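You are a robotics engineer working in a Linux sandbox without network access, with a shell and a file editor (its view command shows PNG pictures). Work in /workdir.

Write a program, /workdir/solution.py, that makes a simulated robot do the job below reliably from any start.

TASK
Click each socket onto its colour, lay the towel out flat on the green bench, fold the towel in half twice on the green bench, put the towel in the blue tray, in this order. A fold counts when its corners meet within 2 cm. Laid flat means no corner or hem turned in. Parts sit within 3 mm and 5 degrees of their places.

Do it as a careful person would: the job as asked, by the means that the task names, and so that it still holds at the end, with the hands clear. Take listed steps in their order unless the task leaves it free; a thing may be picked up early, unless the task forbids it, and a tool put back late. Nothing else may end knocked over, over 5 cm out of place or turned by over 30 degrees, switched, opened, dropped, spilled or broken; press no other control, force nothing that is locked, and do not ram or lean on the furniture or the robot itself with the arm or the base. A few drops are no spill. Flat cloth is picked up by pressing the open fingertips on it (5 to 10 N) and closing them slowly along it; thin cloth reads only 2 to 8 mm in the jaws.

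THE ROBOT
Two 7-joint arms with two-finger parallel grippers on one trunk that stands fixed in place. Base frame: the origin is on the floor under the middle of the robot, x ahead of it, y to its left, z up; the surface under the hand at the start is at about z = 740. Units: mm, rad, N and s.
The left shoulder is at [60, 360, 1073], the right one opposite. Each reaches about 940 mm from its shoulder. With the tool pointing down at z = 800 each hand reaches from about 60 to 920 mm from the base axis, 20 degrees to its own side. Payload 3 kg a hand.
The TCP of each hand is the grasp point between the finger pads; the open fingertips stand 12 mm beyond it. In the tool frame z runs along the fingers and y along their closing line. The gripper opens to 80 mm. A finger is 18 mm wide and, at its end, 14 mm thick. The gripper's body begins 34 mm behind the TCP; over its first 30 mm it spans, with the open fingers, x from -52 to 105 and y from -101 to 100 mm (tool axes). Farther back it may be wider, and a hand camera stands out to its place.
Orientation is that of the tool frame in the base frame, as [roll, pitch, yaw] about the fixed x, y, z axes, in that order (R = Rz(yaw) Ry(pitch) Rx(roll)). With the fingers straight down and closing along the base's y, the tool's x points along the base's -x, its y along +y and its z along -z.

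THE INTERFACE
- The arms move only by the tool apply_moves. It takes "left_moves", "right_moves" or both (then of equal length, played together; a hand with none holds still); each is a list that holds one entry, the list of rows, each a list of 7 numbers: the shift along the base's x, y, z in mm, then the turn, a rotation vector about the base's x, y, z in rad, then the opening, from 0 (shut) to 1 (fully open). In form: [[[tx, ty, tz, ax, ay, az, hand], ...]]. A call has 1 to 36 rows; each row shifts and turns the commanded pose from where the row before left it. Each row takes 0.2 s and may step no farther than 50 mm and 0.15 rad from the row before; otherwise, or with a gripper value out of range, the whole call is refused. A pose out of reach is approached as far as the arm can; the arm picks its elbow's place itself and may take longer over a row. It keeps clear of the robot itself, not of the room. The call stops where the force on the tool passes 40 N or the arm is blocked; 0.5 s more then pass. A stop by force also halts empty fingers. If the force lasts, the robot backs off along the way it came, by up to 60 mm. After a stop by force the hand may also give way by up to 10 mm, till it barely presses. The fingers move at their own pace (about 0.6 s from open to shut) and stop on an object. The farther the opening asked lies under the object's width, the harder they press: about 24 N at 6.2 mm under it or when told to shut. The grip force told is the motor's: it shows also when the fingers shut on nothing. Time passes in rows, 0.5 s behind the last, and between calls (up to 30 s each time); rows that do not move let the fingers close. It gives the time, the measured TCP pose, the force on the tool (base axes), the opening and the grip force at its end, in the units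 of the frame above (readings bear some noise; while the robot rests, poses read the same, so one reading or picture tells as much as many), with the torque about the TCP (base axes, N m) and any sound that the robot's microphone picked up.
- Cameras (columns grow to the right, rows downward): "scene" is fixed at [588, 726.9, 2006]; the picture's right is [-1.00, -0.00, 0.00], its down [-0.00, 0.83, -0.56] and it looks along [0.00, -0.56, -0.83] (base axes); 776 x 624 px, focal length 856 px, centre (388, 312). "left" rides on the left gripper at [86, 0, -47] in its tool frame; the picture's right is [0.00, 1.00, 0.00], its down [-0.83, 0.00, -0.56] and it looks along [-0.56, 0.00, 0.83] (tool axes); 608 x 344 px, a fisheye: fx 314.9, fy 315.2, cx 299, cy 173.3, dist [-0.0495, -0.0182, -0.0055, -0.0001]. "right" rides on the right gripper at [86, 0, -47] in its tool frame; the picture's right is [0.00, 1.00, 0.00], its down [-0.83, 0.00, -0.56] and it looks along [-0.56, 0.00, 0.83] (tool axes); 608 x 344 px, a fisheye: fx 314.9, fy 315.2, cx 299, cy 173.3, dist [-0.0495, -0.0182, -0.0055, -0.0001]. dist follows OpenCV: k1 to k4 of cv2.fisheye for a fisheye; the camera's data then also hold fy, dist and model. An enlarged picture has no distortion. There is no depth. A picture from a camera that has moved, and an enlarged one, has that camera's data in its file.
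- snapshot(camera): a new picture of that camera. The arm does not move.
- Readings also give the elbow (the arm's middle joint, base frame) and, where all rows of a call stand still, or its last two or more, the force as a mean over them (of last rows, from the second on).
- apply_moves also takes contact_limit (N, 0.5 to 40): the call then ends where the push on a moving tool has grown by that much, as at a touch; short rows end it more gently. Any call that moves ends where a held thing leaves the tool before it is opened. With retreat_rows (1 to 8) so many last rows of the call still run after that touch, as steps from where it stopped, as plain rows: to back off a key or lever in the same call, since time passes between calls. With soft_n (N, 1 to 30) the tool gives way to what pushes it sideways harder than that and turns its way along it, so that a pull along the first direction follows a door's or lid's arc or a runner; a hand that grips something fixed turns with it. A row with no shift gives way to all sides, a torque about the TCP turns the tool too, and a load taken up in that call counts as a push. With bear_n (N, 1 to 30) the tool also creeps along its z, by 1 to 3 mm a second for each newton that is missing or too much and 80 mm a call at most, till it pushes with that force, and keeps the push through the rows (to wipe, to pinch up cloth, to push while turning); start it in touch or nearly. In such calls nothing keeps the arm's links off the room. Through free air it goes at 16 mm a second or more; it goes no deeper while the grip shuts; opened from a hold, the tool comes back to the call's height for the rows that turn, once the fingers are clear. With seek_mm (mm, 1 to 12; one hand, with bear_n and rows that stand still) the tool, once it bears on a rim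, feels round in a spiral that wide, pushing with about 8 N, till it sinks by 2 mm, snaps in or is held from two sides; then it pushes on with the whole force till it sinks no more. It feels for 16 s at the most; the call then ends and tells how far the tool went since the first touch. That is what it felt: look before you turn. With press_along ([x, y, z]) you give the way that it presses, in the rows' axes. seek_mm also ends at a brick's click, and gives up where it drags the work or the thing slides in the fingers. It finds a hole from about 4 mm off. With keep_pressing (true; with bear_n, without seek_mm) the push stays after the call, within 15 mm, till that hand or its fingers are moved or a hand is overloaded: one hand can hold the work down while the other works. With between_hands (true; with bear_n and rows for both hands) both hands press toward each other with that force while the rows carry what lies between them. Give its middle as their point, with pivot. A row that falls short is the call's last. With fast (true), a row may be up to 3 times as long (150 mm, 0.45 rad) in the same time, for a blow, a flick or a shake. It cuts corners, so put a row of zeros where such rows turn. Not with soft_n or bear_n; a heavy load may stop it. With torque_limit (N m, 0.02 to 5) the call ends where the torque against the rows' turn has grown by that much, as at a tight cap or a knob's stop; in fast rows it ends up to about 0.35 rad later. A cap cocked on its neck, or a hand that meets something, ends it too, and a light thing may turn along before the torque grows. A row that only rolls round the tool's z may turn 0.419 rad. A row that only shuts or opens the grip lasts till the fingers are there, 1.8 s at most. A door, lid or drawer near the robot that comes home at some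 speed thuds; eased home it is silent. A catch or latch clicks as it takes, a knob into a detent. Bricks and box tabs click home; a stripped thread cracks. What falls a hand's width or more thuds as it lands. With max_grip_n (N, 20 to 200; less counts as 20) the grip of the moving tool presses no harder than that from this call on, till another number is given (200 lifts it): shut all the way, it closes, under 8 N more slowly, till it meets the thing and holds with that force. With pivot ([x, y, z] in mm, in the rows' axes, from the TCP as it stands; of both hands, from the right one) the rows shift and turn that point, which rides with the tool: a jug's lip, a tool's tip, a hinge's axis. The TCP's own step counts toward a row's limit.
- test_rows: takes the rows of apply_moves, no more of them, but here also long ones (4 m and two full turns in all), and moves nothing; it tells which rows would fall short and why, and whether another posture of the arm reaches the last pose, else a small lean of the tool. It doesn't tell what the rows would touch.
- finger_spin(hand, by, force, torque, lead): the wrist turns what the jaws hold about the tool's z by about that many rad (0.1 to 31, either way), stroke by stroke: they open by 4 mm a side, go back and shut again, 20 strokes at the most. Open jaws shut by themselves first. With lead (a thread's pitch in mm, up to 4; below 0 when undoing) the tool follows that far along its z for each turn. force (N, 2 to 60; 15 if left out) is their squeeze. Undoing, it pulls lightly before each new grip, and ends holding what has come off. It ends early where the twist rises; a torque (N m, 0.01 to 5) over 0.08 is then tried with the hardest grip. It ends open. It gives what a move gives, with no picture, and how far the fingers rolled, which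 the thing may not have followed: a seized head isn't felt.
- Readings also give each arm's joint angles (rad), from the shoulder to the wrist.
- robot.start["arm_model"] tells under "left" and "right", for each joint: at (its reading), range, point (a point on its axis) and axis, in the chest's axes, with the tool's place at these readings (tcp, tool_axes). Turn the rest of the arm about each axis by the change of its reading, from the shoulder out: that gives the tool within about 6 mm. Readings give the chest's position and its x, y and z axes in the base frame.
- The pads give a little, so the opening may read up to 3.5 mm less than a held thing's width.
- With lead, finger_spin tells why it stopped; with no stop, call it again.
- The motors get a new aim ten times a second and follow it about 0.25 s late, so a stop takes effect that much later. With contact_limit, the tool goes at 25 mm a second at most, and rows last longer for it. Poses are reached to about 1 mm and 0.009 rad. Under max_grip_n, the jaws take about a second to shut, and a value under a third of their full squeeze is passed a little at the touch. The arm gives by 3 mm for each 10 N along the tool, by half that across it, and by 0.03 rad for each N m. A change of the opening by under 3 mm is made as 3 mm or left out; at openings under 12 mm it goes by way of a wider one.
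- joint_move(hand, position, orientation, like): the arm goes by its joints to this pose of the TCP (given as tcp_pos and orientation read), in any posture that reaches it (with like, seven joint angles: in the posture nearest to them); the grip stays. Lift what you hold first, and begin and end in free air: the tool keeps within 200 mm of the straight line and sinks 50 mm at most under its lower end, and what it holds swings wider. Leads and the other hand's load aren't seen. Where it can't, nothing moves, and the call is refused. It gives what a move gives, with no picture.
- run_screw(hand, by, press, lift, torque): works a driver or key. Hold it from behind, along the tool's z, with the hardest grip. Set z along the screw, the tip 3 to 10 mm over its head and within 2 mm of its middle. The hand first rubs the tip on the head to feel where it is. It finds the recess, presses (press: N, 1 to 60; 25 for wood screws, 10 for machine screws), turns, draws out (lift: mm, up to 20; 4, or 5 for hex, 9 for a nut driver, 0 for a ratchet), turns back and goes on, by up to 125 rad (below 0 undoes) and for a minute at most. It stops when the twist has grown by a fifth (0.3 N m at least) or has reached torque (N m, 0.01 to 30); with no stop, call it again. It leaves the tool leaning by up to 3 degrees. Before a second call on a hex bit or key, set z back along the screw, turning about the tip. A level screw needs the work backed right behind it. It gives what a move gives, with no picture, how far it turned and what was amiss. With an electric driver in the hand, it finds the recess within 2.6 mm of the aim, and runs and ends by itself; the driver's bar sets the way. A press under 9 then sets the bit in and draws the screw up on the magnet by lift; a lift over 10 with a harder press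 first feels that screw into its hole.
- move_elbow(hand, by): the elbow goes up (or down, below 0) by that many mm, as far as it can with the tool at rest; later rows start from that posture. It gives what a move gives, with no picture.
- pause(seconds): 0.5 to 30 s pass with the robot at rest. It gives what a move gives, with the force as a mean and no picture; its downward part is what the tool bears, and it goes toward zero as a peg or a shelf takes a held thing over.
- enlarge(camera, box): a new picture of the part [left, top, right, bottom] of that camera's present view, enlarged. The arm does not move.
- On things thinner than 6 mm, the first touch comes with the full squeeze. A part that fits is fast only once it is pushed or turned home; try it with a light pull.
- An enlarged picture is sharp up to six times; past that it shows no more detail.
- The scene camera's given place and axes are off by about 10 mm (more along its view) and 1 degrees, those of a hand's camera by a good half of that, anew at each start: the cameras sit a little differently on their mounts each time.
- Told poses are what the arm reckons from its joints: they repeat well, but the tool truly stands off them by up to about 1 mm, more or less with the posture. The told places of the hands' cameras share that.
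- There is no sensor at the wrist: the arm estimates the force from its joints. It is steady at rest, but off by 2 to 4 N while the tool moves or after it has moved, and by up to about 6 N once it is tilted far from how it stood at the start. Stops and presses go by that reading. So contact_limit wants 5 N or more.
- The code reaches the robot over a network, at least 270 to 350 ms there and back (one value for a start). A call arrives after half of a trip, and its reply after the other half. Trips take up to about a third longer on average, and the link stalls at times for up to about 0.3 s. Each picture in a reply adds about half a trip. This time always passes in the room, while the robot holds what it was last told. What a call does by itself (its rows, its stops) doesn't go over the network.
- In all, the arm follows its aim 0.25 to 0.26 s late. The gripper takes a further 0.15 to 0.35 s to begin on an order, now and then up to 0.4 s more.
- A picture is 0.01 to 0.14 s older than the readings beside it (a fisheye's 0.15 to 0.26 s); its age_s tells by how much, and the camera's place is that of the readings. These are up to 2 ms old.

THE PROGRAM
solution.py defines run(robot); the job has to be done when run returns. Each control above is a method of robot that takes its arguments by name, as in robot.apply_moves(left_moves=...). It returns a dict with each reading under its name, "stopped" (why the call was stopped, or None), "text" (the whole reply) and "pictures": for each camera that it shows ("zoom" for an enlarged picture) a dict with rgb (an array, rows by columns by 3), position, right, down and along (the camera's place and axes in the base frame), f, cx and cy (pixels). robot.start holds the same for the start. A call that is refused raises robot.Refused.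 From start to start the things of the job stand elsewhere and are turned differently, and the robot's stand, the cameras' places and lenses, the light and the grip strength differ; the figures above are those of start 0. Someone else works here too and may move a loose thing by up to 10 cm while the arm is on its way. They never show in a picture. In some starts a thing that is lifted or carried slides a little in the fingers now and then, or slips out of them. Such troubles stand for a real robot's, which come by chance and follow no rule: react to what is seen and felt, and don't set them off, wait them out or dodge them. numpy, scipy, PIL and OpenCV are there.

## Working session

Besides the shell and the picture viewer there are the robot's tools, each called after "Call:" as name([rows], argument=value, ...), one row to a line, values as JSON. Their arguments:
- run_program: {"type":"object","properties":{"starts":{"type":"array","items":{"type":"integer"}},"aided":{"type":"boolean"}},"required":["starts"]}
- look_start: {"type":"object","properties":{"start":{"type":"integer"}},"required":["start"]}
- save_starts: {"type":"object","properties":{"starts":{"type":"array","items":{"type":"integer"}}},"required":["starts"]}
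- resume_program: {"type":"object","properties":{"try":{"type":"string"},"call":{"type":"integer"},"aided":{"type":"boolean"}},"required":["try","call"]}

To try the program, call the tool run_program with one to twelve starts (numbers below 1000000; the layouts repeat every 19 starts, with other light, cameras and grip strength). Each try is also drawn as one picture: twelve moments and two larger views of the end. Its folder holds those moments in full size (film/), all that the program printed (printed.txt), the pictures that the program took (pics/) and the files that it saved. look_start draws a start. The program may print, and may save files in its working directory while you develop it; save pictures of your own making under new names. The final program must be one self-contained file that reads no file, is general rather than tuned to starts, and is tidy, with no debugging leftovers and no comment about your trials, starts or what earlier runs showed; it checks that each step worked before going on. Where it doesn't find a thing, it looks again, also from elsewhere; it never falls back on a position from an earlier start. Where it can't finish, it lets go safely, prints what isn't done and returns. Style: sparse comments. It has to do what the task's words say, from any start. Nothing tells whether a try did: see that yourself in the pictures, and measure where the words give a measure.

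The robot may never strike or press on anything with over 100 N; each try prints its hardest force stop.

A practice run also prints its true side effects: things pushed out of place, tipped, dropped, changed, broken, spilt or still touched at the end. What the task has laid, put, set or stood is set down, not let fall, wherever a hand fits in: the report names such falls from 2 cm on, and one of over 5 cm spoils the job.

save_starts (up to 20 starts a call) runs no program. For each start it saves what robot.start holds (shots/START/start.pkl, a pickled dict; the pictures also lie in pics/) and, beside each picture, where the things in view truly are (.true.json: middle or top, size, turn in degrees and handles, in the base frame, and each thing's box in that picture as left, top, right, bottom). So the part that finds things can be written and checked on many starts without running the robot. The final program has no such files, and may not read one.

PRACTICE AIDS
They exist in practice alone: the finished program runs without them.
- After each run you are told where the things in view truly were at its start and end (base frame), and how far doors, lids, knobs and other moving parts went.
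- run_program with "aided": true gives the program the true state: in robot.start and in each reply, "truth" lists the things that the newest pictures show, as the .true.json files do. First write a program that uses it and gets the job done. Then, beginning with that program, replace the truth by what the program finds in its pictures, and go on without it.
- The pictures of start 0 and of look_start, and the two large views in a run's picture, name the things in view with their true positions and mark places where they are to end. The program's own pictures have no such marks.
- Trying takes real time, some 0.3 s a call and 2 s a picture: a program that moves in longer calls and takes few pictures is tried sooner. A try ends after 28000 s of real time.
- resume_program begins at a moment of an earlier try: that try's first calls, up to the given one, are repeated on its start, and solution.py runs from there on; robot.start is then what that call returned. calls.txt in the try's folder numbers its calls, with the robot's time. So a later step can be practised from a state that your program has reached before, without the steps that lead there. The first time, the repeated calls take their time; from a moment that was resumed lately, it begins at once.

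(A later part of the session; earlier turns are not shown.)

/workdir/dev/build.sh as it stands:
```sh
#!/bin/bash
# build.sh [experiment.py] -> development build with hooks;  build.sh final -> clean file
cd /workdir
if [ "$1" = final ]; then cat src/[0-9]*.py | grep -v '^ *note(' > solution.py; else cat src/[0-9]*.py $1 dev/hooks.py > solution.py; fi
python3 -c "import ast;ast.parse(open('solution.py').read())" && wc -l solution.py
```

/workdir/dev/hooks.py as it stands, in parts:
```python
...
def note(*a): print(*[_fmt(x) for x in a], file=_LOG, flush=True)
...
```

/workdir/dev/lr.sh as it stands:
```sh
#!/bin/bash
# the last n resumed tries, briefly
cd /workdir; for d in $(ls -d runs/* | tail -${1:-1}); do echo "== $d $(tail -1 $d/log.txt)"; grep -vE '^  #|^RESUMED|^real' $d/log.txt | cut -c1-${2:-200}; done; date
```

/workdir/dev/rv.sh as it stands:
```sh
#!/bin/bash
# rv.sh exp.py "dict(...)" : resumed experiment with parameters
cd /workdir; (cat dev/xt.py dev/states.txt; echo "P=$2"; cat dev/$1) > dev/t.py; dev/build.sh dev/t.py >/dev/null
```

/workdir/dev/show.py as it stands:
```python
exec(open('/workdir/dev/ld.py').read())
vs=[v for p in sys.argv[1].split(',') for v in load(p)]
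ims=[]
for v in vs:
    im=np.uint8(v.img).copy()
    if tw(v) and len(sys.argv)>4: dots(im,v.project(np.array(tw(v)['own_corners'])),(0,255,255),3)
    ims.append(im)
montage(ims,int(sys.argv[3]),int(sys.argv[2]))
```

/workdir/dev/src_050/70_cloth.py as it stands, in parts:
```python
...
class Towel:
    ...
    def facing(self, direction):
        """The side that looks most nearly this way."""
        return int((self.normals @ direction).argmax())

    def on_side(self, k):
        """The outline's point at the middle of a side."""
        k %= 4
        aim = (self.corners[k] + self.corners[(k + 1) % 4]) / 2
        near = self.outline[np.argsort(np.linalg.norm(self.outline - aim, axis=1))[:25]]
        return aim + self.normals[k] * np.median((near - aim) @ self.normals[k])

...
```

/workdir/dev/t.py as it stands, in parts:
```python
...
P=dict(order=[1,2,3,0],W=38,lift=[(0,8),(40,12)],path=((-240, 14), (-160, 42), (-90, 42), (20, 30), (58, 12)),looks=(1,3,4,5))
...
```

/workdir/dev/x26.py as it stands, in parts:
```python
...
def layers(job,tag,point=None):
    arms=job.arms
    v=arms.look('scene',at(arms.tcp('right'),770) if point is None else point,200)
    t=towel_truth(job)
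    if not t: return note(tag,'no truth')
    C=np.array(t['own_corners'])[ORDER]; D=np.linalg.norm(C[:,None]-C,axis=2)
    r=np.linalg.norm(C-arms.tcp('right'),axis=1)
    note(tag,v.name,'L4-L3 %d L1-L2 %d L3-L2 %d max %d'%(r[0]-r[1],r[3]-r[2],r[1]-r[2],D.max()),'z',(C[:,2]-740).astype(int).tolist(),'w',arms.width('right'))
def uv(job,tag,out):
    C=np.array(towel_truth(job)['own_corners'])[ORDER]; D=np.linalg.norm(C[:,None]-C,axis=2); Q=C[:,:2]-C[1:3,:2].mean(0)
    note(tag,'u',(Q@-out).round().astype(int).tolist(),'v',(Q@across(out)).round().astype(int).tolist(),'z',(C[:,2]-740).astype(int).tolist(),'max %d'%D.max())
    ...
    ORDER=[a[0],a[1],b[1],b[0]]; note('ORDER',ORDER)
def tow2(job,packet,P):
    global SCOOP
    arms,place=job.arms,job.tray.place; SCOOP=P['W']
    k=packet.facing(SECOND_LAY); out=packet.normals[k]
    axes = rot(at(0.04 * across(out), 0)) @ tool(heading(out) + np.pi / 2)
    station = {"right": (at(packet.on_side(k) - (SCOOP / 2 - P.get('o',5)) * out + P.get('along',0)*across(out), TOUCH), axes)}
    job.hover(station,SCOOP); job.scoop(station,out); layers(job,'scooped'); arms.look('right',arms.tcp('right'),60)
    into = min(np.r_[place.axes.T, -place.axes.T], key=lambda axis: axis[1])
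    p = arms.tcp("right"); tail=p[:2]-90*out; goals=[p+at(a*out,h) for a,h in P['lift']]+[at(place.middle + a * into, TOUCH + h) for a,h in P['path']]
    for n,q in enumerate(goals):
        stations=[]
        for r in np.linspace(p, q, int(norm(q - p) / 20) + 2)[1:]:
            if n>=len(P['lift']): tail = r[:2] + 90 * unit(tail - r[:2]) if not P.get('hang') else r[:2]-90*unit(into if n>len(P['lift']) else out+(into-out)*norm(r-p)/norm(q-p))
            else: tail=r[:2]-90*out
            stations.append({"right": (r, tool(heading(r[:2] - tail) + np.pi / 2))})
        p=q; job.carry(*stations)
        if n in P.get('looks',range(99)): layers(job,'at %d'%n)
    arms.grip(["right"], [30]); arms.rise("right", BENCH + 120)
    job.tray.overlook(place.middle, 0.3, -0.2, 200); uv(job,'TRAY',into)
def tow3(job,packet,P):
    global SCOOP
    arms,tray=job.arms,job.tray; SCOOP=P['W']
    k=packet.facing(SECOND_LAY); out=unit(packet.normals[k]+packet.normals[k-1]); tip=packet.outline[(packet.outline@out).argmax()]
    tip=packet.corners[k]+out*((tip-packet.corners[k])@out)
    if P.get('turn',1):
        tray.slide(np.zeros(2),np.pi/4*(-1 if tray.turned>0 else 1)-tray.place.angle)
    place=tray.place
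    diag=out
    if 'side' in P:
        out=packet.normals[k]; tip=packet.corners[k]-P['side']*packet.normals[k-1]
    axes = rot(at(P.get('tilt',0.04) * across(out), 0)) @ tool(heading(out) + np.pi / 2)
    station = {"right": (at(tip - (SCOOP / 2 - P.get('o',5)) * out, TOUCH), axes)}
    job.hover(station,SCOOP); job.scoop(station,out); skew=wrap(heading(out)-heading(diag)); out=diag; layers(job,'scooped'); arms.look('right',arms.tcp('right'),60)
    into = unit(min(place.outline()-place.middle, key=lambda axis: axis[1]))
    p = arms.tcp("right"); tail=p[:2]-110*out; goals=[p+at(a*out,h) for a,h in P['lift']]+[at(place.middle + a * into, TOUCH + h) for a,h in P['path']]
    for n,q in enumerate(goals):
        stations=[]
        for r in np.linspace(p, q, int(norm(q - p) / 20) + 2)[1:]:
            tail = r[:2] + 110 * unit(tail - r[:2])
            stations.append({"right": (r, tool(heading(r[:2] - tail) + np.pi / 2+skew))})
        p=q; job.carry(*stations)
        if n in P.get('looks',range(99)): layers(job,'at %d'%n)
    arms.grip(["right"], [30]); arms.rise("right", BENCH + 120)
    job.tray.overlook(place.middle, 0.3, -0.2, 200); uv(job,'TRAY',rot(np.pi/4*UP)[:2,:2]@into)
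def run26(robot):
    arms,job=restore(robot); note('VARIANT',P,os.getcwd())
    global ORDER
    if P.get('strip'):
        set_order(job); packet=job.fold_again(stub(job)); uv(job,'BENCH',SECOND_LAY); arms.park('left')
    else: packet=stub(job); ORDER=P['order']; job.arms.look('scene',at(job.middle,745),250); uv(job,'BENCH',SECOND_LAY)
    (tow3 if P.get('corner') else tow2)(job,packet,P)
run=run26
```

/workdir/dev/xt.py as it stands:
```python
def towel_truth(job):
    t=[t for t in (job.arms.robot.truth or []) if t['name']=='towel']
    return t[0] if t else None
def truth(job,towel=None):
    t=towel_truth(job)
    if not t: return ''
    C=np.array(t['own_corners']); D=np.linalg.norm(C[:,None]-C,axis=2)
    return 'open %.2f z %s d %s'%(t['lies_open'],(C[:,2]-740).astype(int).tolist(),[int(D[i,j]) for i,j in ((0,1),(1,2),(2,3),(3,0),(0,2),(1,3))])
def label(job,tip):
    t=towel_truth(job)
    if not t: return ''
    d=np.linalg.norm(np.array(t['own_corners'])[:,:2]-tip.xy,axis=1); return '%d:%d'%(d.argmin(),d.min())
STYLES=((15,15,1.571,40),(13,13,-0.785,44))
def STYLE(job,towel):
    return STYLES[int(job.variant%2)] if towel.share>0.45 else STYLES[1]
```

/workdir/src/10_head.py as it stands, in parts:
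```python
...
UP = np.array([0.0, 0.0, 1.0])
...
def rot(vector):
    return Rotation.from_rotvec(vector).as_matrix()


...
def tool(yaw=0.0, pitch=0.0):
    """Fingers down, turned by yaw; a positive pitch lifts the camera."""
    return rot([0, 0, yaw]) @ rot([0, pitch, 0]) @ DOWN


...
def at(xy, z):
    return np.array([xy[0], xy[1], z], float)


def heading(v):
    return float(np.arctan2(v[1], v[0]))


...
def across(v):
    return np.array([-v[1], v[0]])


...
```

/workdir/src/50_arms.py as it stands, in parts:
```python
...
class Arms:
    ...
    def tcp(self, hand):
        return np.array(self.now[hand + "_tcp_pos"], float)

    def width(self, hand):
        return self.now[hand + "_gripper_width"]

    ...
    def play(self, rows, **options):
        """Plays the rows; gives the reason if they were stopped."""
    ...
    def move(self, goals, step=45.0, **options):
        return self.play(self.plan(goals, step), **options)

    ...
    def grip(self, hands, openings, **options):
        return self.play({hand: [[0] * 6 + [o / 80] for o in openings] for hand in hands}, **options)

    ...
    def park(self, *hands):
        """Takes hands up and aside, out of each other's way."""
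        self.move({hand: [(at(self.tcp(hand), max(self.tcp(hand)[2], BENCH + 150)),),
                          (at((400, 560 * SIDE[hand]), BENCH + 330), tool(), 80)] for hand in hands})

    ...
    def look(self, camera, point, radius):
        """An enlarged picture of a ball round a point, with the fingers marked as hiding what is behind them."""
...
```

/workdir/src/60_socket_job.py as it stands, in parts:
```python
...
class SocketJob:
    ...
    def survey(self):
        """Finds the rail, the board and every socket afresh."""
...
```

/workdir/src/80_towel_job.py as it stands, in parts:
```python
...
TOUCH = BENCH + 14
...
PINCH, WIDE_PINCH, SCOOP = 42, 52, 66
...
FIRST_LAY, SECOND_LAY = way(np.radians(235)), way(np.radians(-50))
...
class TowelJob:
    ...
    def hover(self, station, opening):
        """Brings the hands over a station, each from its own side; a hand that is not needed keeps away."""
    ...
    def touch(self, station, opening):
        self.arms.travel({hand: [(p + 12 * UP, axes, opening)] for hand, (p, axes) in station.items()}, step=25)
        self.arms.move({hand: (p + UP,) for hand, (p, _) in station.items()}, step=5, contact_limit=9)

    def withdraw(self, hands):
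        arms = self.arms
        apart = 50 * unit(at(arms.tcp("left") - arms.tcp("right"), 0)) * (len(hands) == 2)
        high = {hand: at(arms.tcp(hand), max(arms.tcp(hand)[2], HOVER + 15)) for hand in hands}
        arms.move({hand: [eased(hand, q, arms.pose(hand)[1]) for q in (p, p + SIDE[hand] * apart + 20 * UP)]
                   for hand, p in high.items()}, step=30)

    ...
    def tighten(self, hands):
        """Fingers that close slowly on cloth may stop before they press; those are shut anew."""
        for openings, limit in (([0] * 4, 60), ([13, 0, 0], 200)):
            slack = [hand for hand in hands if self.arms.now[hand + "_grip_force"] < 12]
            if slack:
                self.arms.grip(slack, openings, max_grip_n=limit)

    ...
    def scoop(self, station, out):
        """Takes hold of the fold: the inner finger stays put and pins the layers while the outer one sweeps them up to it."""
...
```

View /workdir/dev/v.png

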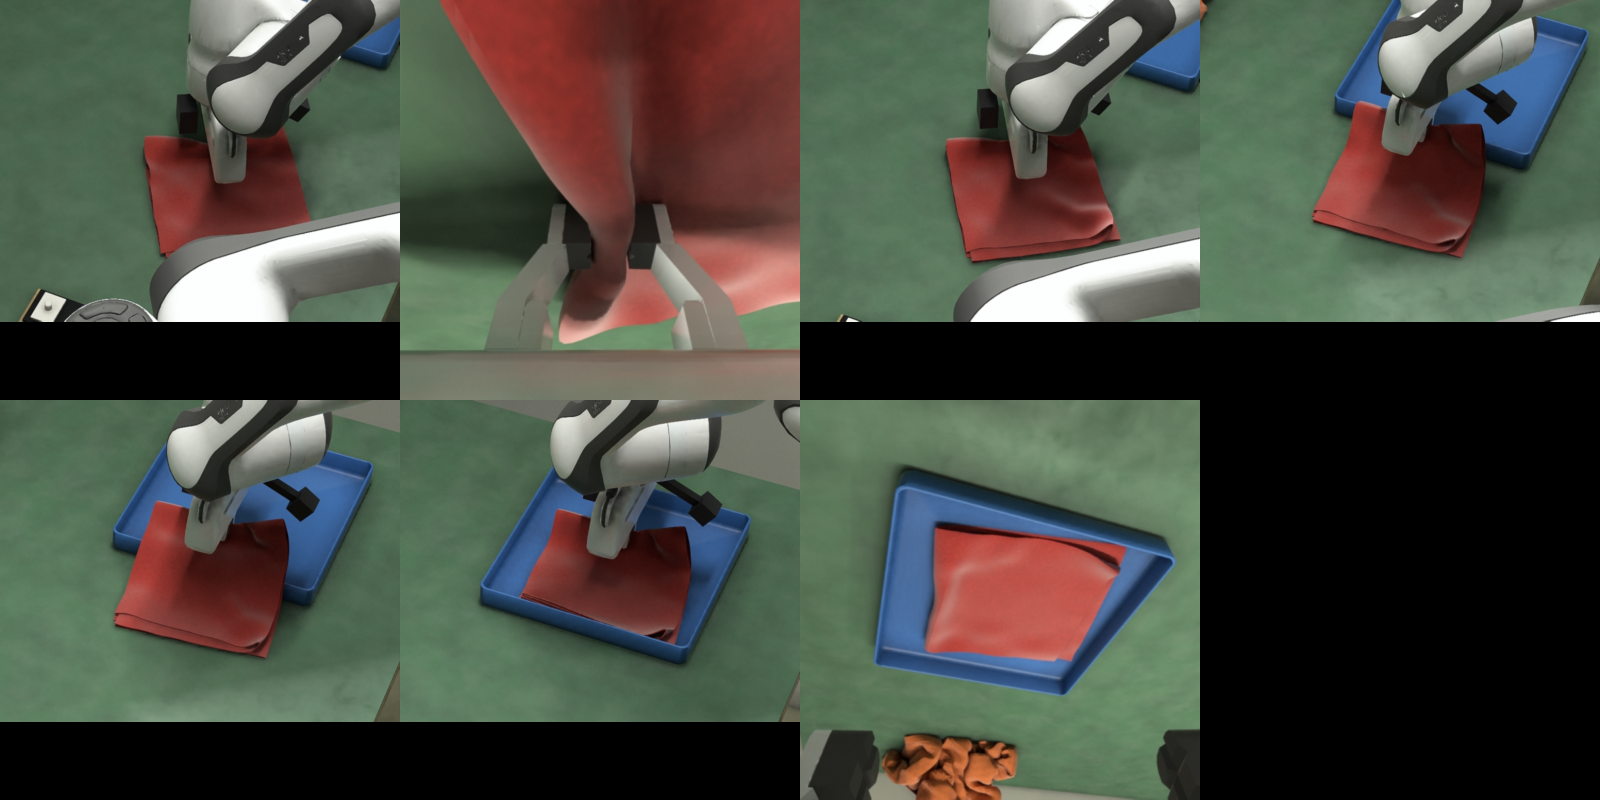

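```bash
cd /workdir; python3 - <<'E'
s=open('/workdir/dev/x26.py').read()
s=s.replace('''    job.hover(station,SCOOP); job.scoop(station,out); layers(job,'scooped'); arms.look('right',arms.tcp('right'),60)
    into = min(''','''    job.hover(station,SCOOP); scoop2(job,station,out,P); layers(job,'scooped'); arms.look('right',arms.tcp('right'),60)
    into = min(''')
s=s.replace("rot(at(0.04 * across(out), 0)) @ tool(heading(out) + np.pi / 2)","rot(at(P.get('tilt',0.04) * across(out), 0)) @ tool(heading(out) + np.pi / 2)")
s=s.replace("def tow2(",'''def scoop2(job,station,out,P):
    arms=job.arms; W=P['W']; job.touch(station,W); stops=[W]+list(P.get('stops',()))+[0]
    for a,b in zip(stops,stops[1:]):
        gaps=np.r_[[a]*3,np.arange(a-4,max(b,8),-4),[b]*(4 if b==0 else 2)]
        creep=np.r_[0,0,-np.diff(np.maximum(gaps,6))[:-1]]/2
        if a!=W and P.get('clear'):
            arms.move({'right':(arms.tcp('right')+P['clear']*UP,)},step=3)
        arms.play({"right": [[*-c * out, 0, 0, 0, 0, gap / 80] for c, gap in zip(creep, gaps)]}, **({} if a!=W and P.get('clear') else dict(bear_n=P.get('N',9))))
        if b: arms.look('right',arms.tcp('right'),60); note('stop',arms.width('right'),arms.tcp('right'))
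    job.tighten(station); note('spine',arms.width('right'),arms.tcp('right'))
def tow2(''')
open('/workdir/dev/x26.py','w').write(s)
E
dev/rv.sh x26.py "dict(order=[1,2,3,0],W=78,stops=(54,32),lift=[(0,8),(40,12)],path=((-240, 14), (-160, 45), (-90, 45), (10, 30), (38, 12)),looks=(1,4))"
```

```text
(no output)
```

Call:
resume_program(try="058_start408", call=154, aided=true)

```text
start 408: the program ran to its end; ended at 413 s after 27 calls; force stops 0; side effects: towel tray was pushed out of place; picture: runs/065_start408/film.png
truly, at the start (base frame, mm): socket rail middle [515.0, 162.0, 763.0], turned -90.0 degrees; banded socket middle [601.0, 255.0, 768.0], turned -66.0 degrees; banded socket middle [554.0, 277.0, 768.0], turned -36.0 degrees; banded socket middle [400.0, 320.0, 756.0], turned -65.0 degrees; banded socket middle [564.0, 229.0, 768.0], turned 78.0 degrees; banded socket middle [351.0, 224.0, 768.0], turned -71.0 degrees; banded socket middle [345.0, 343.0, 752.0], turned 11.0 degrees; banded socket middle [349.0, 269.0, 768.0], turned -40.0 degrees; banded socket middle [439.0, 229.0, 768.0], turned 147.0 degrees; towel middle [526.0, -78.0, 761.0], its own corners [[551.0, -105.0, 741.0], [603.0, -1.0, 745.0], [491.0, -9.0, 741.0], [490.0, -201.0, 741.0]], 22% lying open; green bench top [720.0, -110.0, 740.0], turned -90.0 degrees; towel tray top [498.0, -428.0, 744.0], turned -95.0 degrees; socket board middle [515.0, 220.0, 746.0], turned -90.0 degrees; blue tray middle [498.0, -428.0, 755.0], turned -95.0 degrees
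truly, at the end (base frame, mm): socket rail middle [515.0, 162.0, 763.0], turned -90.0 degrees; banded socket middle [601.0, 255.0, 768.0], turned -66.0 degrees; banded socket middle [554.0, 277.0, 768.0], turned -36.0 degrees; banded socket middle [400.0, 320.0, 756.0], turned -65.0 degrees; banded socket middle [564.0, 229.0, 768.0], turned 78.0 degrees; banded socket middle [351.0, 224.0, 768.0], turned -71.0 degrees; banded socket middle [345.0, 343.0, 752.0], turned 11.0 degrees; banded socket middle [349.0, 269.0, 768.0], turned -40.0 degrees; banded socket middle [439.0, 229.0, 768.0], turned 147.0 degrees; towel middle [567.0, -523.0, 752.0], its own corners [[656.0, -444.0, 776.0], [655.0, -453.0, 772.0], [653.0, -447.0, 778.0], [651.0, -445.0, 777.0]], 23% lying open; green bench top [720.0, -110.0, 740.0], turned -90.0 degrees; towel tray top [562.0, -570.0, 744.0], turned -91.0 degrees; blue tray middle [562.0, -570.0, 755.0], turned -91.0 degrees
```

```bash
cd /workdir; dev/lr.sh; R=$(ls runs | tail -1); python3 dev/show.py "$R/v00[2-9]*,$R/v01*" 400 4
```

```text
== runs/065_start408 real time 94.16
VARIANT {'order': [1, 2, 3, 0], 'W': 78, 'stops': (54, 32), 'lift': [(0, 8), (40, 12)], 'path': ((-240, 14), (-160, 45), (-90, 45), (10, 30), (38, 12)), 'looks': (1, 4)} /workdir/runs/065_start408
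BENCH u (-7 1 -1 -10) v (5 1 -1 3) z (5 5 1 1) max 12
stop 52.50 [568.1,-144.7,754.2]
stop 31.80 [562.3,-134.1,754.4]
spine 9.80 [555.9,-121.9,756.9]
scooped v004_layers L4-L3 -3 L1-L2 -4 L3-L2 1 max 12 z (5 4 1 1) w 9.80
at 1 v006_layers L4-L3 -2 L1-L2 -1 L3-L2 0 max 9 z (5 5 1 1) w 8.40
at 4 v007_layers L4-L3 -9 L1-L2 2 L3-L2 0 max 16 z (5 6 2 1) w 8.40
TRAY u (-7 -1 1 2) v (3 1 -1 4) z (32 38 37 36) max 10
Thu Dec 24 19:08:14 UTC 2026
```

View /workdir/dev/v.png

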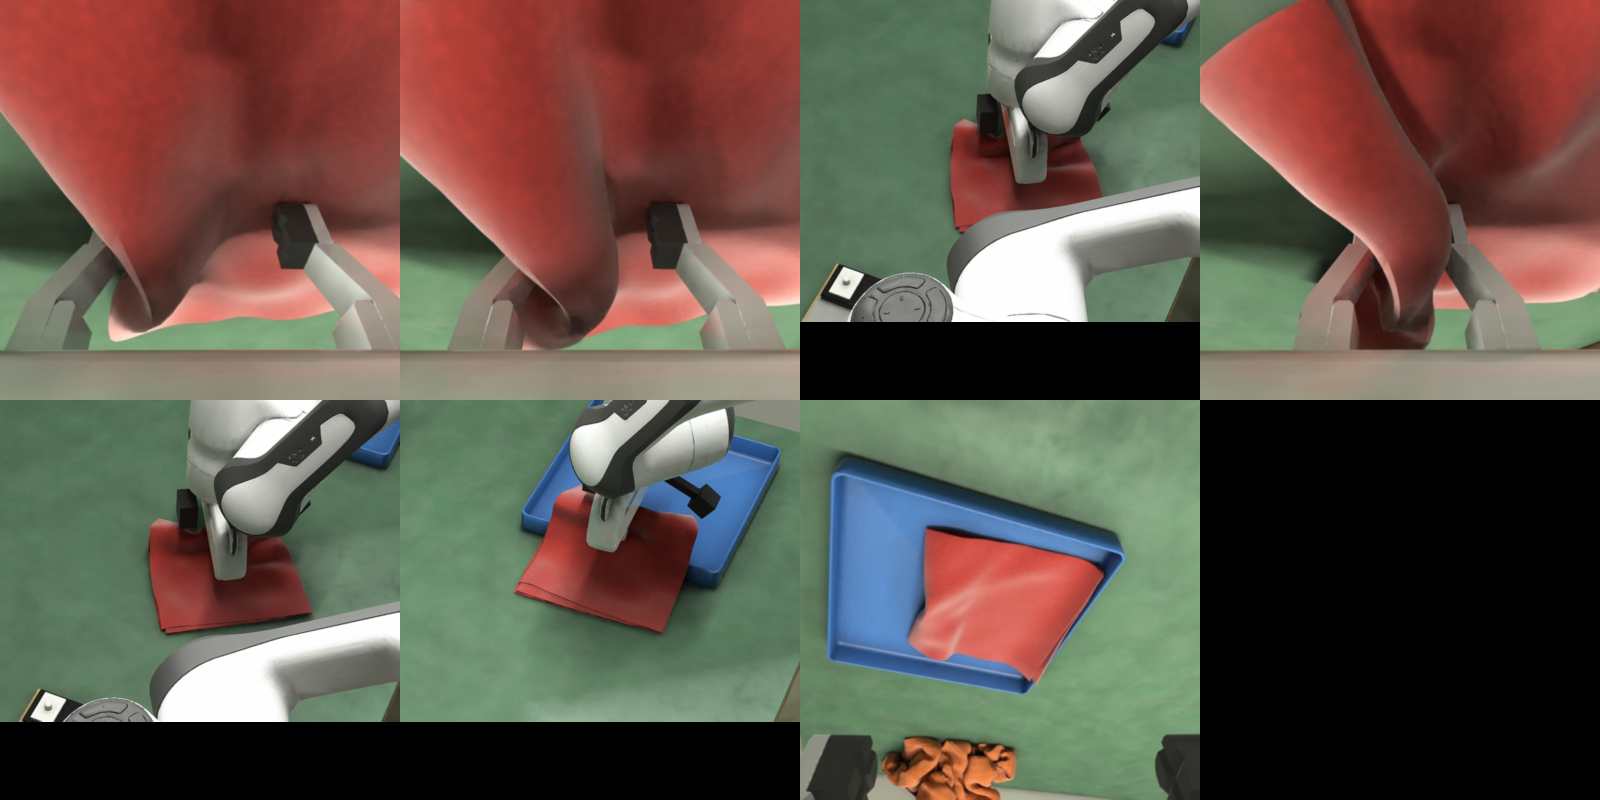

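```bash
cd /workdir; grep -E '^  #' runs/065_start408/log.txt | cut -c1-100 | tail -14; dev/rv.sh x26.py "dict(order=[1,2,3,0],W=78,lift=[(0,8),(40,15)],path=((-250, 25), (-175, 66), (-80, 66), (10, 42), (40, 14)),looks=(1,3,4,5))"
```

```text
  #11 v005_tow2 right
  #12 t=395 1  (r [554.1,-122.1,761.1] (1 2 1) 8.80 20)  
  #13 t=396 3  (r [576.0,-156.8,767.6] (0 2 -2) 8.40 20)  
  #14 v006_layers scene
  #15 t=399 7  (r [559.3,-279.3,768.3] (2 2 -2) 8.40 20)  
  #16 t=401 5  (r [560.3,-359.4,798.9] (0 2 -2) 8.40 20)  
  #17 t=402 4  (r [559.6,-428.5,799.6] (0 2 -1) 8.40 20)  
  #18 v007_layers scene
  #19 t=405 6  (r [560.3,-528.9,783.3] (1 2 -1) 8.40 19)  
  #20 t=406 2  (r [560.3,-557.4,768.1] (0 4 1) 8.80 21)  
  #21 t=408 1  (r [559.6,-558.0,765.9] (2 2 -1) 29.70 0)  
  #22 t=409 3  (r [560.0,-557.2,860.3] (1 1 -3) 29.70 0)  
  #23 t=412 7  (r [354.8,-581.9,1012.4] (3 1 -1) 80.10 0)  
  #24 v008_overlook right
```

Call:
resume_program(try="058_start408", call=154, aided=true)

```text
start 408: the program ran to its end; ended at 410 s after 25 calls; force stops 0; side effects: towel tray was pushed out of place; picture: runs/066_start408/film.png
truly, at the start (base frame, mm): socket rail middle [515.0, 162.0, 763.0], turned -90.0 degrees; banded socket middle [601.0, 255.0, 768.0], turned -66.0 degrees; banded socket middle [554.0, 277.0, 768.0], turned -36.0 degrees; banded socket middle [400.0, 320.0, 756.0], turned -65.0 degrees; banded socket middle [564.0, 229.0, 768.0], turned 78.0 degrees; banded socket middle [351.0, 224.0, 768.0], turned -71.0 degrees; banded socket middle [345.0, 343.0, 752.0], turned 11.0 degrees; banded socket middle [349.0, 269.0, 768.0], turned -40.0 degrees; banded socket middle [439.0, 229.0, 768.0], turned 147.0 degrees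; towel middle [526.0, -78.0, 761.0], its own corners [[551.0, -105.0, 741.0], [603.0, -1.0, 745.0], [491.0, -9.0, 741.0], [490.0, -201.0, 741.0]], 22% lying open; green bench top [720.0, -110.0, 740.0], turned -90.0 degrees; towel tray top [498.0, -428.0, 744.0], turned -95.0 degrees; socket board middle [515.0, 220.0, 746.0], turned -90.0 degrees; blue tray middle [498.0, -428.0, 755.0], turned -95.0 degrees
truly, at the end (base frame, mm): socket rail middle [515.0, 162.0, 763.0], turned -90.0 degrees; banded socket middle [601.0, 255.0, 768.0], turned -66.0 degrees; banded socket middle [554.0, 277.0, 768.0], turned -36.0 degrees; banded socket middle [400.0, 320.0, 756.0], turned -65.0 degrees; banded socket middle [564.0, 229.0, 768.0], turned 78.0 degrees; banded socket middle [351.0, 224.0, 768.0], turned -71.0 degrees; banded socket middle [345.0, 343.0, 752.0], turned 11.0 degrees; banded socket middle [349.0, 269.0, 768.0], turned -40.0 degrees; banded socket middle [439.0, 229.0, 768.0], turned 147.0 degrees; towel middle [565.0, -527.0, 749.0], its own corners [[648.0, -428.0, 745.0], [651.0, -442.0, 751.0], [650.0, -437.0, 750.0], [648.0, -435.0, 747.0]], 25% lying open; green bench top [720.0, -110.0, 740.0], turned -90.0 degrees; towel tray top [560.0, -519.0, 744.0], turned -90.0 degrees; blue tray middle [560.0, -519.0, 755.0], turned -90.0 degrees
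```

```bash
cd /workdir; dev/lr.sh; R=$(ls runs | tail -1); python3 dev/show.py "$R/v00[2-9]*,$R/v01*" 400 4
```

```text
== runs/066_start408 real time 90.63
VARIANT {'order': [1, 2, 3, 0], 'W': 78, 'lift': [(0, 8), (40, 15)], 'path': ((-250, 25), (-175, 66), (-80, 66), (10, 42), (40, 14)), 'looks': (1, 3, 4, 5)} /workdir/runs/066_start408
BENCH u (-7 1 -1 -10) v (5 1 -1 3) z (5 5 1 1) max 12
spine 8.40 [555.0,-121.8,755.1]
scooped v002_layers L4-L3 0 L1-L2 -3 L3-L2 1 max 11 z (5 4 1 1) w 8.40
at 1 v004_layers L4-L3 0 L1-L2 -1 L3-L2 0 max 8 z (5 4 1 1) w 8.40
at 3 v005_layers L4-L3 -1 L1-L2 0 L3-L2 0 max 8 z (5 4 2 1) w 8.00
at 4 v006_layers L4-L3 -3 L1-L2 2 L3-L2 0 max 8 z (7 4 2 1) w 8.00
at 5 v007_layers L4-L3 -3 L1-L2 5 L3-L2 -1 max 15 z (11 10 7 5) w 8.00
TRAY u (-6 -1 1 8) v (2 1 -1 -1) z (11 10 7 5) max 15
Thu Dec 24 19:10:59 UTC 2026
```

View /workdir/dev/v.png

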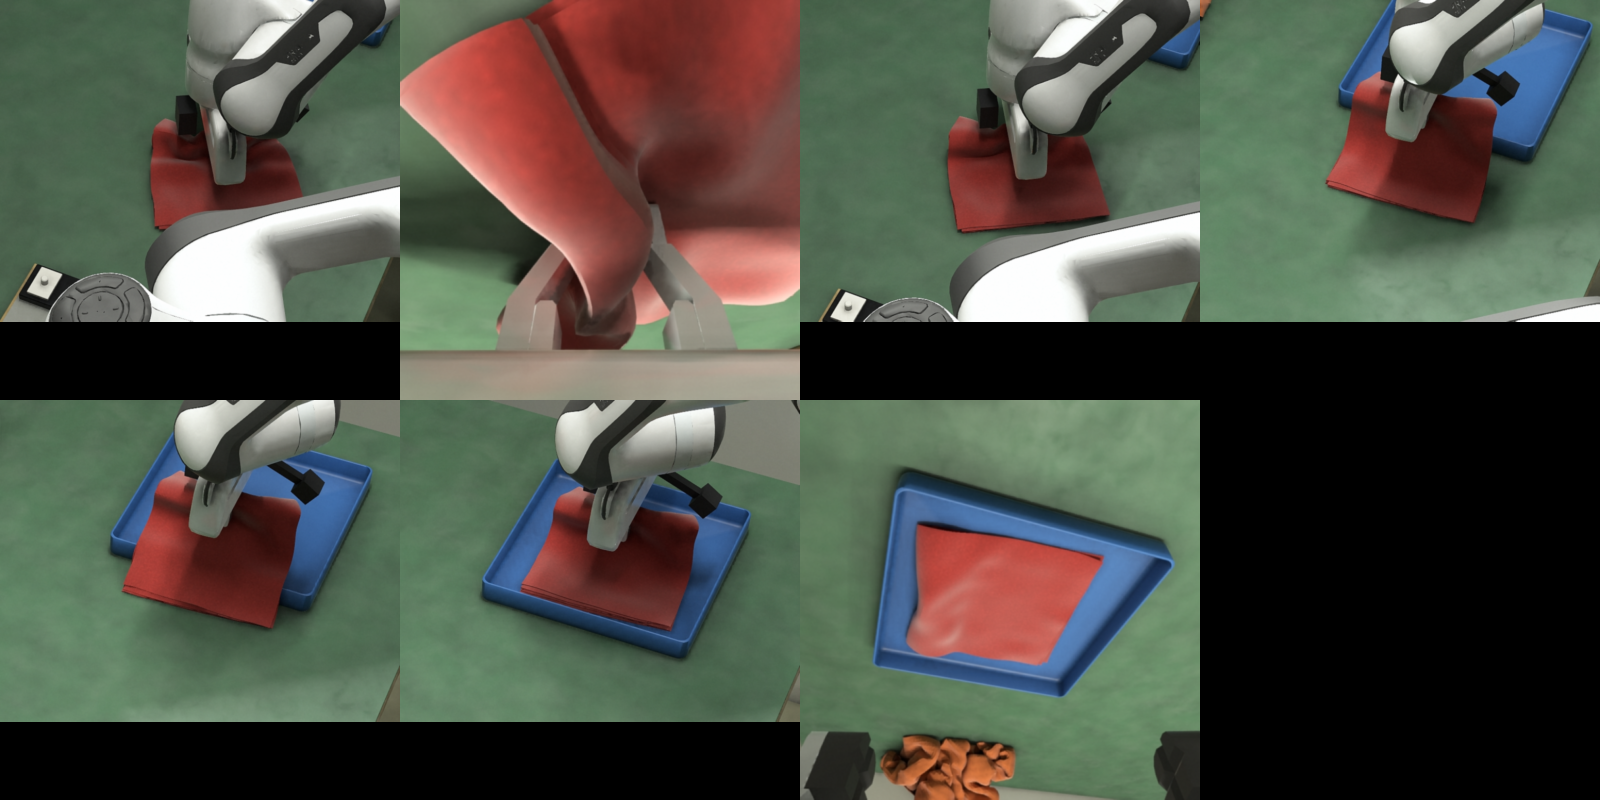

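```bash
cd /workdir; for d in runs/057_* runs/058*; do echo $d; sed -n '/## fold 2/,/^STATE/p' $d/log.txt | grep -E "bear_n|max_grip|^STATE|^arch|#[0-9]+ t=[0-9]+ (5|13) " | cut -c1-120 | sed 's/| stops.*//' ; done 2>/dev/null | head -120
```

```text
runs/057_start380
  #431 t=866 11 {'bear_n': 7} (r [436.1,-240.6,754.2] (1 -1 2) 6.80 3)  
  #432 t=868 4 {'max_grip_n': 60} (r [436.2,-240.6,754.1] (-2 0 6) 6.80 4)  
  #433 t=872 3 {'max_grip_n': 200} (r [436.1,-240.6,754.5] (-2 0 1) 3.40 38)  
  #434 t=873 5  (r [441.9,-231.5,813.1] (1 1 0) 3.40 39)  
  #435 t=875 5  (l [534.6,-107.8,761.8] (-1 1 -1) 75.80 0)  
  #437 t=886 13  (l [534.5,-107.7,761.9] (-1 1 -1) 6.10 17)  
arch 6.10 60 v122_take_both_layers
  #443 t=904 5  (l [613.0,-170.0,810.6] (0 0 0) 30.30 0) (r [479.9,-280.6,811.0] (0 0 0) 29.60 0)  
STATE 0.25 open 0.27 z [1, 15, 1, 4] d [14, 15, 27, 28, 8, 28] [190.9,185.7,188.0,184.0] [4.4,3.9,3.9,5.8] [0.28,0.72,1.
runs/057_start381
  #437 t=917 11 {'bear_n': 7} (r [436.2,-289.2,754.5] (0 2 16) 3.80 29)  
  #438 t=919 5  (r [440.1,-281.5,820.7] (2 1 1) 3.80 29)  
  #439 t=921 5  (l [530.8,-154.4,762.5] (-1 1 2) 76.10 0)  
  #441 t=928 13  (l [530.8,-154.4,762.4] (-2 1 1) 5.30 31)  
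arch 5.30 68 v120_take_both_layers
  #447 t=946 5  (l [608.2,-219.5,810.9] (-2 1 0) 30.20 0) (r [475.0,-331.7,810.7] (2 1 1) 29.80 0)  
STATE 0.25 open 0.27 z [1, 7, 7, 7] d [11, 6, 4, 12, 16, 2] [191.1,183.1,186.5,181.7] [5.0,2.5,4.1,4.9] [0.29,0.3,1.07,0
runs/057_start383
  #701 t=1331 11 {'bear_n': 7} (r [435.5,-237.3,754.0] (1 -2 7) 7.20 6)  
  #702 t=1332 4 {'max_grip_n': 60} (r [435.5,-237.3,754.0] (1 -2 7) 7.20 5)  
  #703 t=1340 3 {'max_grip_n': 200} (r [435.3,-237.4,754.4] (1 -2 0) 6.00 10)  
  #704 t=1342 5  (r [440.7,-229.8,810.9] (1 -1 0) 6.00 10)  
  #705 t=1343 5  (l [525.9,-108.2,762.0] (-1 0 -1) 76.00 0)  
  #707 t=1351 13  (l [525.9,-107.9,762.1] (-1 0 0) 5.00 40)  
arch 5.00 60 v241_take_both_layers
  #713 t=1369 5  (l [604.1,-171.2,810.6] (-1 1 -2) 30.00 0) (r [476.4,-277.9,809.8] (1 -1 1) 30.50 0)  
STATE 0.25 open 0.26 z [1, 5, 3, 1] d [4, 10, 3, 11, 11, 11] [191.4,181.5,185.3,183.1] [5.5,6.1,2.5,3.8] [0.28,0.69,1.23
runs/057_start393
  #383 t=766 11 {'bear_n': 7} (r [520.2,-90.1,754.6] (-2 1 7) 6.20 5)  
  #384 t=767 4 {'max_grip_n': 60} (r [520.2,-90.1,754.6] (-2 1 7) 6.20 5)  
  #385 t=774 3 {'max_grip_n': 200} (r [520.0,-89.9,754.6] (0 0 5) 5.70 8)  
  #386 t=776 5  (r [524.5,-82.0,813.4] (-1 1 2) 5.70 7)  
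  #387 t=778 5  (l [610.6,44.0,761.9] (1 0 0) 75.90 0)  
  #389 t=782 13  (l [610.6,44.1,762.2] (1 0 1) 5.10 43)  
arch 5.10 60 v110_take_both_layers
  #395 t=800 5  (l [703.8,-25.2,811.3] (0 0 0) 30.00 0) (r [572.4,-132.5,810.5] (-1 3 1) 30.50 0)  
STATE 0.26 open 0.27 z [4, 12, 1, 3] d [14, 13, 7, 2, 7, 14] [189.6,187.9,186.2,187.9] [3.0,7.0,4.4,5.6] [0.53,0.17,1.55
  #593 t=1276 11 {'bear_n': 7} (r [519.4,-94.1,754.4] (-2 3 7) 3.00 40)  
  #594 t=1279 5  (r [519.3,-94.2,754.8] (-1 2 3) 44.00 0)  
  #598 t=1300 12 {'bear_n': 8} (r [519.2,-93.6,754.3] (-1 0 10) 3.50 43)  
  #599 t=1302 5  (r [523.0,-85.6,811.7] (0 3 2) 3.50 43)  
  #600 t=1304 5  (l [613.2,41.9,762.0] (0 -2 1) 75.90 0)  
  #602 t=1310 13  (l [613.2,41.9,762.1] (0 -2 1) 4.90 43)  
arch 4.90 60 v168_take_both_layers
  #608 t=1326 5  (l [705.7,-26.3,812.5] (0 -1 -1) 29.70 0) (r [571.1,-132.1,810.9] (-1 1 0) 30.50 0)  
STATE 0.25 open 0.26 z [4, 10, 1, 2] d [7, 18, 19, 2, 19, 9] [188.9,185.6,186.3,183.7] [2.4,3.5,4.4,2.0] [0.54,0.46,0.77
runs/057_start396
  #423 t=824 11 {'bear_n': 7} (r [437.0,-148.9,754.7] (1 2 7) 4.20 31)   
  #424 t=826 5  (r [441.1,-140.6,811.6] (1 -1 -1) 4.20 31)   
  #425 t=828 5  (l [530.6,-18.6,762.6] (-1 3 0) 75.90 0)   
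  #427 t=833 13  (l [530.4,-18.6,761.5] (-1 2 -1) 4.80 29)   
arch 4.80 60 v119_take_both_layers
  #433 t=849 5  (l [604.4,-86.9,810.8] (0 4 0) 29.70 0) (r [475.6,-190.4,811.3] (0 1 -1) 30.20 0)   
STATE 0.25 open 0.26 z [7, 5, 2, 1] d [5, 6, 17, 20, 5, 23] [189.1,182.6,182.6,181.9] [3.91,3.93,3.75,1.5] [0.53,0.44,0.
runs/057_start398
  #447 t=784 11 {'bear_n': 7} (r [433.4,-238.6,754.1] (1 -1 3) 3.10 29)  
  #448 t=796 5  (r [433.5,-238.5,754.4] (-1 -2 -1) 44.10 0)  
  #452 t=804 12 {'bear_n': 8} (r [434.5,-238.1,754.3] (2 0 4) 12.10 31)  
  #453 t=806 5  (r [439.0,-230.6,810.4] (0 -2 -2) 3.10 32)  
  #454 t=808 5  (l [529.4,-104.2,762.1] (1 0 1) 75.70 0)  
  #456 t=817 13  (l [529.3,-104.1,762.3] (1 0 2) 5.50 4)  
  #457 t=819 4 {'max_grip_n': 60} (l [529.3,-104.1,762.3] (1 0 2) 5.50 4)  
  #458 t=830 3 {'max_grip_n': 200} (l [529.3,-104.1,762.4] (1 0 2) 4.70 7)  
arch 4.70 60 v133_take_both_layers
  #464 t=851 5  (l [603.8,-170.6,811.3] (1 1 -1) 29.60 0) (r [473.0,-278.4,811.1] (2 0 -2) 30.40 0)  
STATE 0.27 open 0.28 z [1, 1, 3, 1] d [27, 18, 15, 34, 35, 29] [201.5,195.9,182.8,190.6] [4.2,24.2,8.9,1.2] [0.75,1.44,1
  #580 t=1150 11 {'bear_n': 7} (r [434.8,-238.7,754.0] (-6 0 25) 3.10 33)  
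  #581 t=1153 5  (r [434.6,-238.7,754.2] (1 2 1) 43.70 0)  
  #585 t=1166 12 {'bear_n': 8} (r [434.9,-238.2,754.0] (-1 -1 16) 5.50 4)  
  #586 t=1167 4 {'max_grip_n': 60} (r [435.0,-238.2,754.1] (-3 -1 16) 5.50 4)  
  #587 t=1170 3 {'max_grip_n': 200} (r [434.6,-238.3,754.3] (-1 -1 -1) 2.70 33)  
  #588 t=1173 5  (r [434.7,-238.3,754.3] (-1 -1 0) 43.70 0)  
  #592 t=1181 13 {'bear_n': 9} (r [434.6,-238.5,754.2] (0 -1 2) 3.10 33)  
  #596 t=1189 5  (l [524.7,-54.1,849.6] (1 -2 0) 40.20 0) (r [543.2,-287.9,850.3] (-1 0 -1) 40.20 0)  
STATE 0.42 open 0.43 z [1, 4, 7, 5] d [5, 349, 3, 349, 349, 349] [201.0,253.3,203.4,375.6] [45.8,4.1,2.3,39.5] [32.8,35.
runs/057_start401
runs/057_start405
  #339 t=635 11 {'bear_n': 7} (r [474.7,-227.2,754.6] (-5 -1 18) 4.20 21)   
  #340 t=637 5  (r [479.5,-220.4,811.7] (-1 0 -2) 4.00 21)   
  #341 t=639 5  (l [569.2,-91.8,761.7] (-1 -1 0) 76.00 0)   
  #343 t=649 13  (l [569.1,-91.6,762.0] (-1 -1 1) 6.70 12)   
arch 6.70 60 v097_take_both_layers
  #349 t=664 5  (l [659.6,-158.5,812.1] (-2 -1 -1) 30.20 0) (r [528.5,-266.7,811.2] (-1 -1 -2) 30.00 0)   
STATE 0.25 open 0.27 z [1, 3, 4, 1] d [4, 7, 18, 24, 10, 23] [187.7,183.2,189.4,186.1] [7.8,5.3,7.3,1.7] [0.46,1.2,0.95,
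runs/057_start409
runs/057_start410
  #323 t=625 11 {'bear_n': 7} (r [469.9,-247.9,753.9] (-1 0 6) 3.10 25)  
  #324 t=627 5  (r [470.0,-248.6,754.1] (-1 0 5) 44.10 0)  
  #328 t=637 12 {'bear_n': 8} (r [470.4,-247.4,754.1] (-1 2 8) 3.10 26)  
  #329 t=640 5  (r [470.3,-247.4,754.4] (-1 0 2) 43.90 0)  
  #333 t=655 13 {'bear_n': 9} (r [470.9,-247.9,754.0] (-1 4 9) 7.80 3)  
  #334 t=657 4 {'max_grip_n': 60} (r [470.9,-247.9,754.0] (-1 4 9) 7.80 3)  
  #335 t=669 3 {'max_grip_n': 200} (r [470.9,-248.0,754.3] (0 2 1) 5.20 7)  
  #336 t=671 5  (r [474.6,-239.8,811.6] (0 1 0) 5.20 7)  
  #337 t=673 5  (l [566.0,-112.5,761.8] (-2 1 -1) 76.00 0)  
  #339 t=682 13  (l [565.9,-112.3,761.7] (-2 1 -1) 6.70 6)  
  #340 t=684 4 {'max_grip_n': 60} (l [565.9,-112.3,761.7] (-2 1 -1) 6.70 6)  
  #341 t=686 3 {'max_grip_n': 200} (l [565.9,-112.3,761.7] (-2 1 -1) 6.10 20)  
arch 6.10 60 v094_take_both_layers
  #347 t=704 5  (l [656.3,-179.3,811.1] (-2 2 0) 29.80 0) (r [524.0,-286.9,811.7] (-1 0 -1) 29.60 0)  
STATE 0.26 open 0.26 z [2, 12, 1, 1] d [10, 20, 17, 3, 20, 11] [193.6,182.6,187.3,187.4] [6.6,3.0,3.0,3.7] [0.79,0.42,1.
runs/057_start413
  #323 t=640 11 {'bear_n': 7} (r [435.6,-220.6,754.6] (-2 0 2) 3.80 29)   
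  #324 t=643 5  (r [441.3,-210.7,812.0] (-1 0 -2) 3.80 30)   
  #325 t=644 5  (l [530.6,-87.6,761.9] (1 0 0) 76.00 0)   
  #327 t=655 13  (l [530.1,-87.7,762.2] (1 0 1) 5.20 4)   
  #328 t=657 4 {'max_grip_n': 60} (l [530.1,-87.7,762.3] (1 0 1) 5.20 4)   
  #329 t=668 3 {'max_grip_n': 200} (l [530.1,-87.7,762.6] (1 0 1) 4.90 11)   
arch 4.90 60 v100_take_both_layers
  #335 t=685 5  (l [611.1,-156.3,810.6] (1 0 0) 29.90 0) (r [478.4,-263.1,810.3] (-1 0 -1) 29.60 0)   
STATE 0.25 open 0.27 z [8, 11, 1, 3] d [12, 10, 29, 17, 17, 26] [190.3,181.0,186.4,190.9] [11.9,9.3,4.5,3.8] [1.1,0.54,0
  #532 t=1187 11 {'bear_n': 7} (r [435.8,-223.5,754.5] (0 0 2) 3.50 36)   
  #533 t=1188 5  (r [439.8,-214.7,811.0] (-1 1 -1) 3.50 36)   
  #534 t=1190 5  (l [534.3,-88.9,762.2] (0 0 1) 75.40 0)   
  #536 t=1196 13  (l [534.2,-88.8,762.4] (0 0 1) 4.60 43)   
arch 4.60 60 v158_take_both_layers
  #542 t=1212 5  (l [611.6,-153.8,811.0] (1 1 -1) 30.40 0) (r [480.5,-267.1,811.1] (0 0 -2) 29.60 0)   
STATE 0.25 open 0.26 z [2, 1, 4, 4] d [12, 11, 6, 4, 4, 16] [193.7,183.2,187.7,183.7] [5.1,3.9,4.1,3.8] [1.68,0.68,1.82,
runs/057_start416
```

```bash
cd /workdir; python3 - <<'E'
s=open('/workdir/dev/x26.py').read()
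s=s.replace("    (tow3 if P.get('corner') else tow2)(job,packet,P)",'''    if P.get('settle'):
        k=packet.facing(SECOND_LAY); out=packet.normals[k]; W=P['W']
        station = {"right": (at(packet.on_side(k) - (W / 2 - 5) * out, TOUCH), rot(at(0.04 * across(out), 0)) @ tool(heading(out) + np.pi / 2))}
        job.hover(station,W); scoop2(job,station,out,P); p=arms.tcp('right')
        arms.move({'right':[(p+8*UP,),(p+at(P['settle']*out,12),)]},step=15); arms.grip(['right'],[30]); job.withdraw(['right'])
        packet=job.survey(); uv(job,'SETTLED',out); arms.park('left')
    (tow3 if P.get('corner') else tow2)(job,packet,P)''')
open('/workdir/dev/x26.py','w').write(s)
E
dev/rv.sh x26.py "dict(order=[1,2,3,0],W=78,settle=45,lift=[(0,8),(10,15)],path=((-250, 25), (-175, 66), (-80, 66), (10, 42), (40, 14)),looks=(3,))"
```

```text
(no output)
```

Call:
resume_program(try="058_start408", call=154, aided=true)

```text
start 408: the program ran to its end; ended at 444 s after 37 calls; force stops 0; side effects: towel tray was pushed out of place; picture: runs/067_start408/film.png
truly, at the start (base frame, mm): socket rail middle [515.0, 162.0, 763.0], turned -90.0 degrees; banded socket middle [601.0, 255.0, 768.0], turned -66.0 degrees; banded socket middle [554.0, 277.0, 768.0], turned -36.0 degrees; banded socket middle [400.0, 320.0, 756.0], turned -65.0 degrees; banded socket middle [564.0, 229.0, 768.0], turned 78.0 degrees; banded socket middle [351.0, 224.0, 768.0], turned -71.0 degrees; banded socket middle [345.0, 343.0, 752.0], turned 11.0 degrees; banded socket middle [349.0, 269.0, 768.0], turned -40.0 degrees; banded socket middle [439.0, 229.0, 768.0], turned 147.0 degrees; towel middle [526.0, -78.0, 761.0], its own corners [[551.0, -105.0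, 741.0], [603.0, -1.0, 745.0], [491.0, -9.0, 741.0], [490.0, -201.0, 741.0]], 22% lying open; green bench top [720.0, -110.0, 740.0], turned -90.0 degrees; towel tray top [498.0, -428.0, 744.0], turned -95.0 degrees; socket board middle [515.0, 220.0, 746.0], turned -90.0 degrees; blue tray middle [498.0, -428.0, 755.0], turned -95.0 degrees
truly, at the end (base frame, mm): socket rail middle [515.0, 162.0, 763.0], turned -90.0 degrees; banded socket middle [601.0, 255.0, 768.0], turned -66.0 degrees; banded socket middle [554.0, 277.0, 768.0], turned -36.0 degrees; banded socket middle [400.0, 320.0, 756.0], turned -65.0 degrees; banded socket middle [564.0, 229.0, 768.0], turned 78.0 degrees; banded socket middle [351.0, 224.0, 768.0], turned -71.0 degrees; banded socket middle [345.0, 343.0, 752.0], turned 11.0 degrees; banded socket middle [349.0, 269.0, 768.0], turned -40.0 degrees; banded socket middle [439.0, 229.0, 768.0], turned 147.0 degrees; towel middle [559.0, -534.0, 752.0], its own corners [[641.0, -440.0, 745.0], [635.0, -451.0, 751.0], [637.0, -437.0, 752.0], [637.0, -438.0, 746.0]], 23% lying open; green bench top [720.0, -110.0, 740.0], turned -90.0 degrees; towel tray top [560.0, -519.0, 744.0], turned -90.0 degrees; blue tray middle [560.0, -519.0, 755.0], turned -90.0 degrees
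```

```bash
cd /workdir; dev/lr.sh; R=$(ls runs | tail -1); python3 dev/show.py "$R/v00[2-9]*,$R/v01*" 400 4
```

```text
== runs/067_start408 real time 132.24
VARIANT {'order': [1, 2, 3, 0], 'W': 78, 'settle': 45, 'lift': [(0, 8), (10, 15)], 'path': ((-250, 25), (-175, 66), (-80, 66), (10, 42), (40, 14)), 'looks': (3,)} /workdir/runs/067_start408
BENCH u (-7 1 -1 -10) v (5 1 -1 3) z (5 5 1 1) max 12
spine 8.80 [555.8,-122.5,756.2]
straightened right [2.21,-0.58,-1.8,1.68,-0.57,1.36,-1.86] [0.13,0.21,0.01,1.71,-0.0,1.22,-2.22] 1.32
STATE 0.24 open 0.26 z [1, 5, 5, 1] d [4, 7, 4, 9, 10, 8] [193.3,175.5,178.8,184.1] [6.4,4.9,1.6,0.1] [1.0,2.0,10.0,0.8] [6.0,4.6,23.6,11.9]
SETTLED u (-5 0 0 -7) v (5 0 0 7) z (5 5 1 1) max 10
spine 9.40 [567.4,-145.8,754.9]
scooped v006_layers L4-L3 -6 L1-L2 -2 L3-L2 0 max 11 z (5 6 1 1) w 9.40
at 3 v008_layers L4-L3 -9 L1-L2 0 L3-L2 -1 max 12 z (7 6 1 1) w 8.80
TRAY u (-14 0 0 -2) v (-2 0 0 4) z (11 12 6 5) max 14
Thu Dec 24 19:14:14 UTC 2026
```

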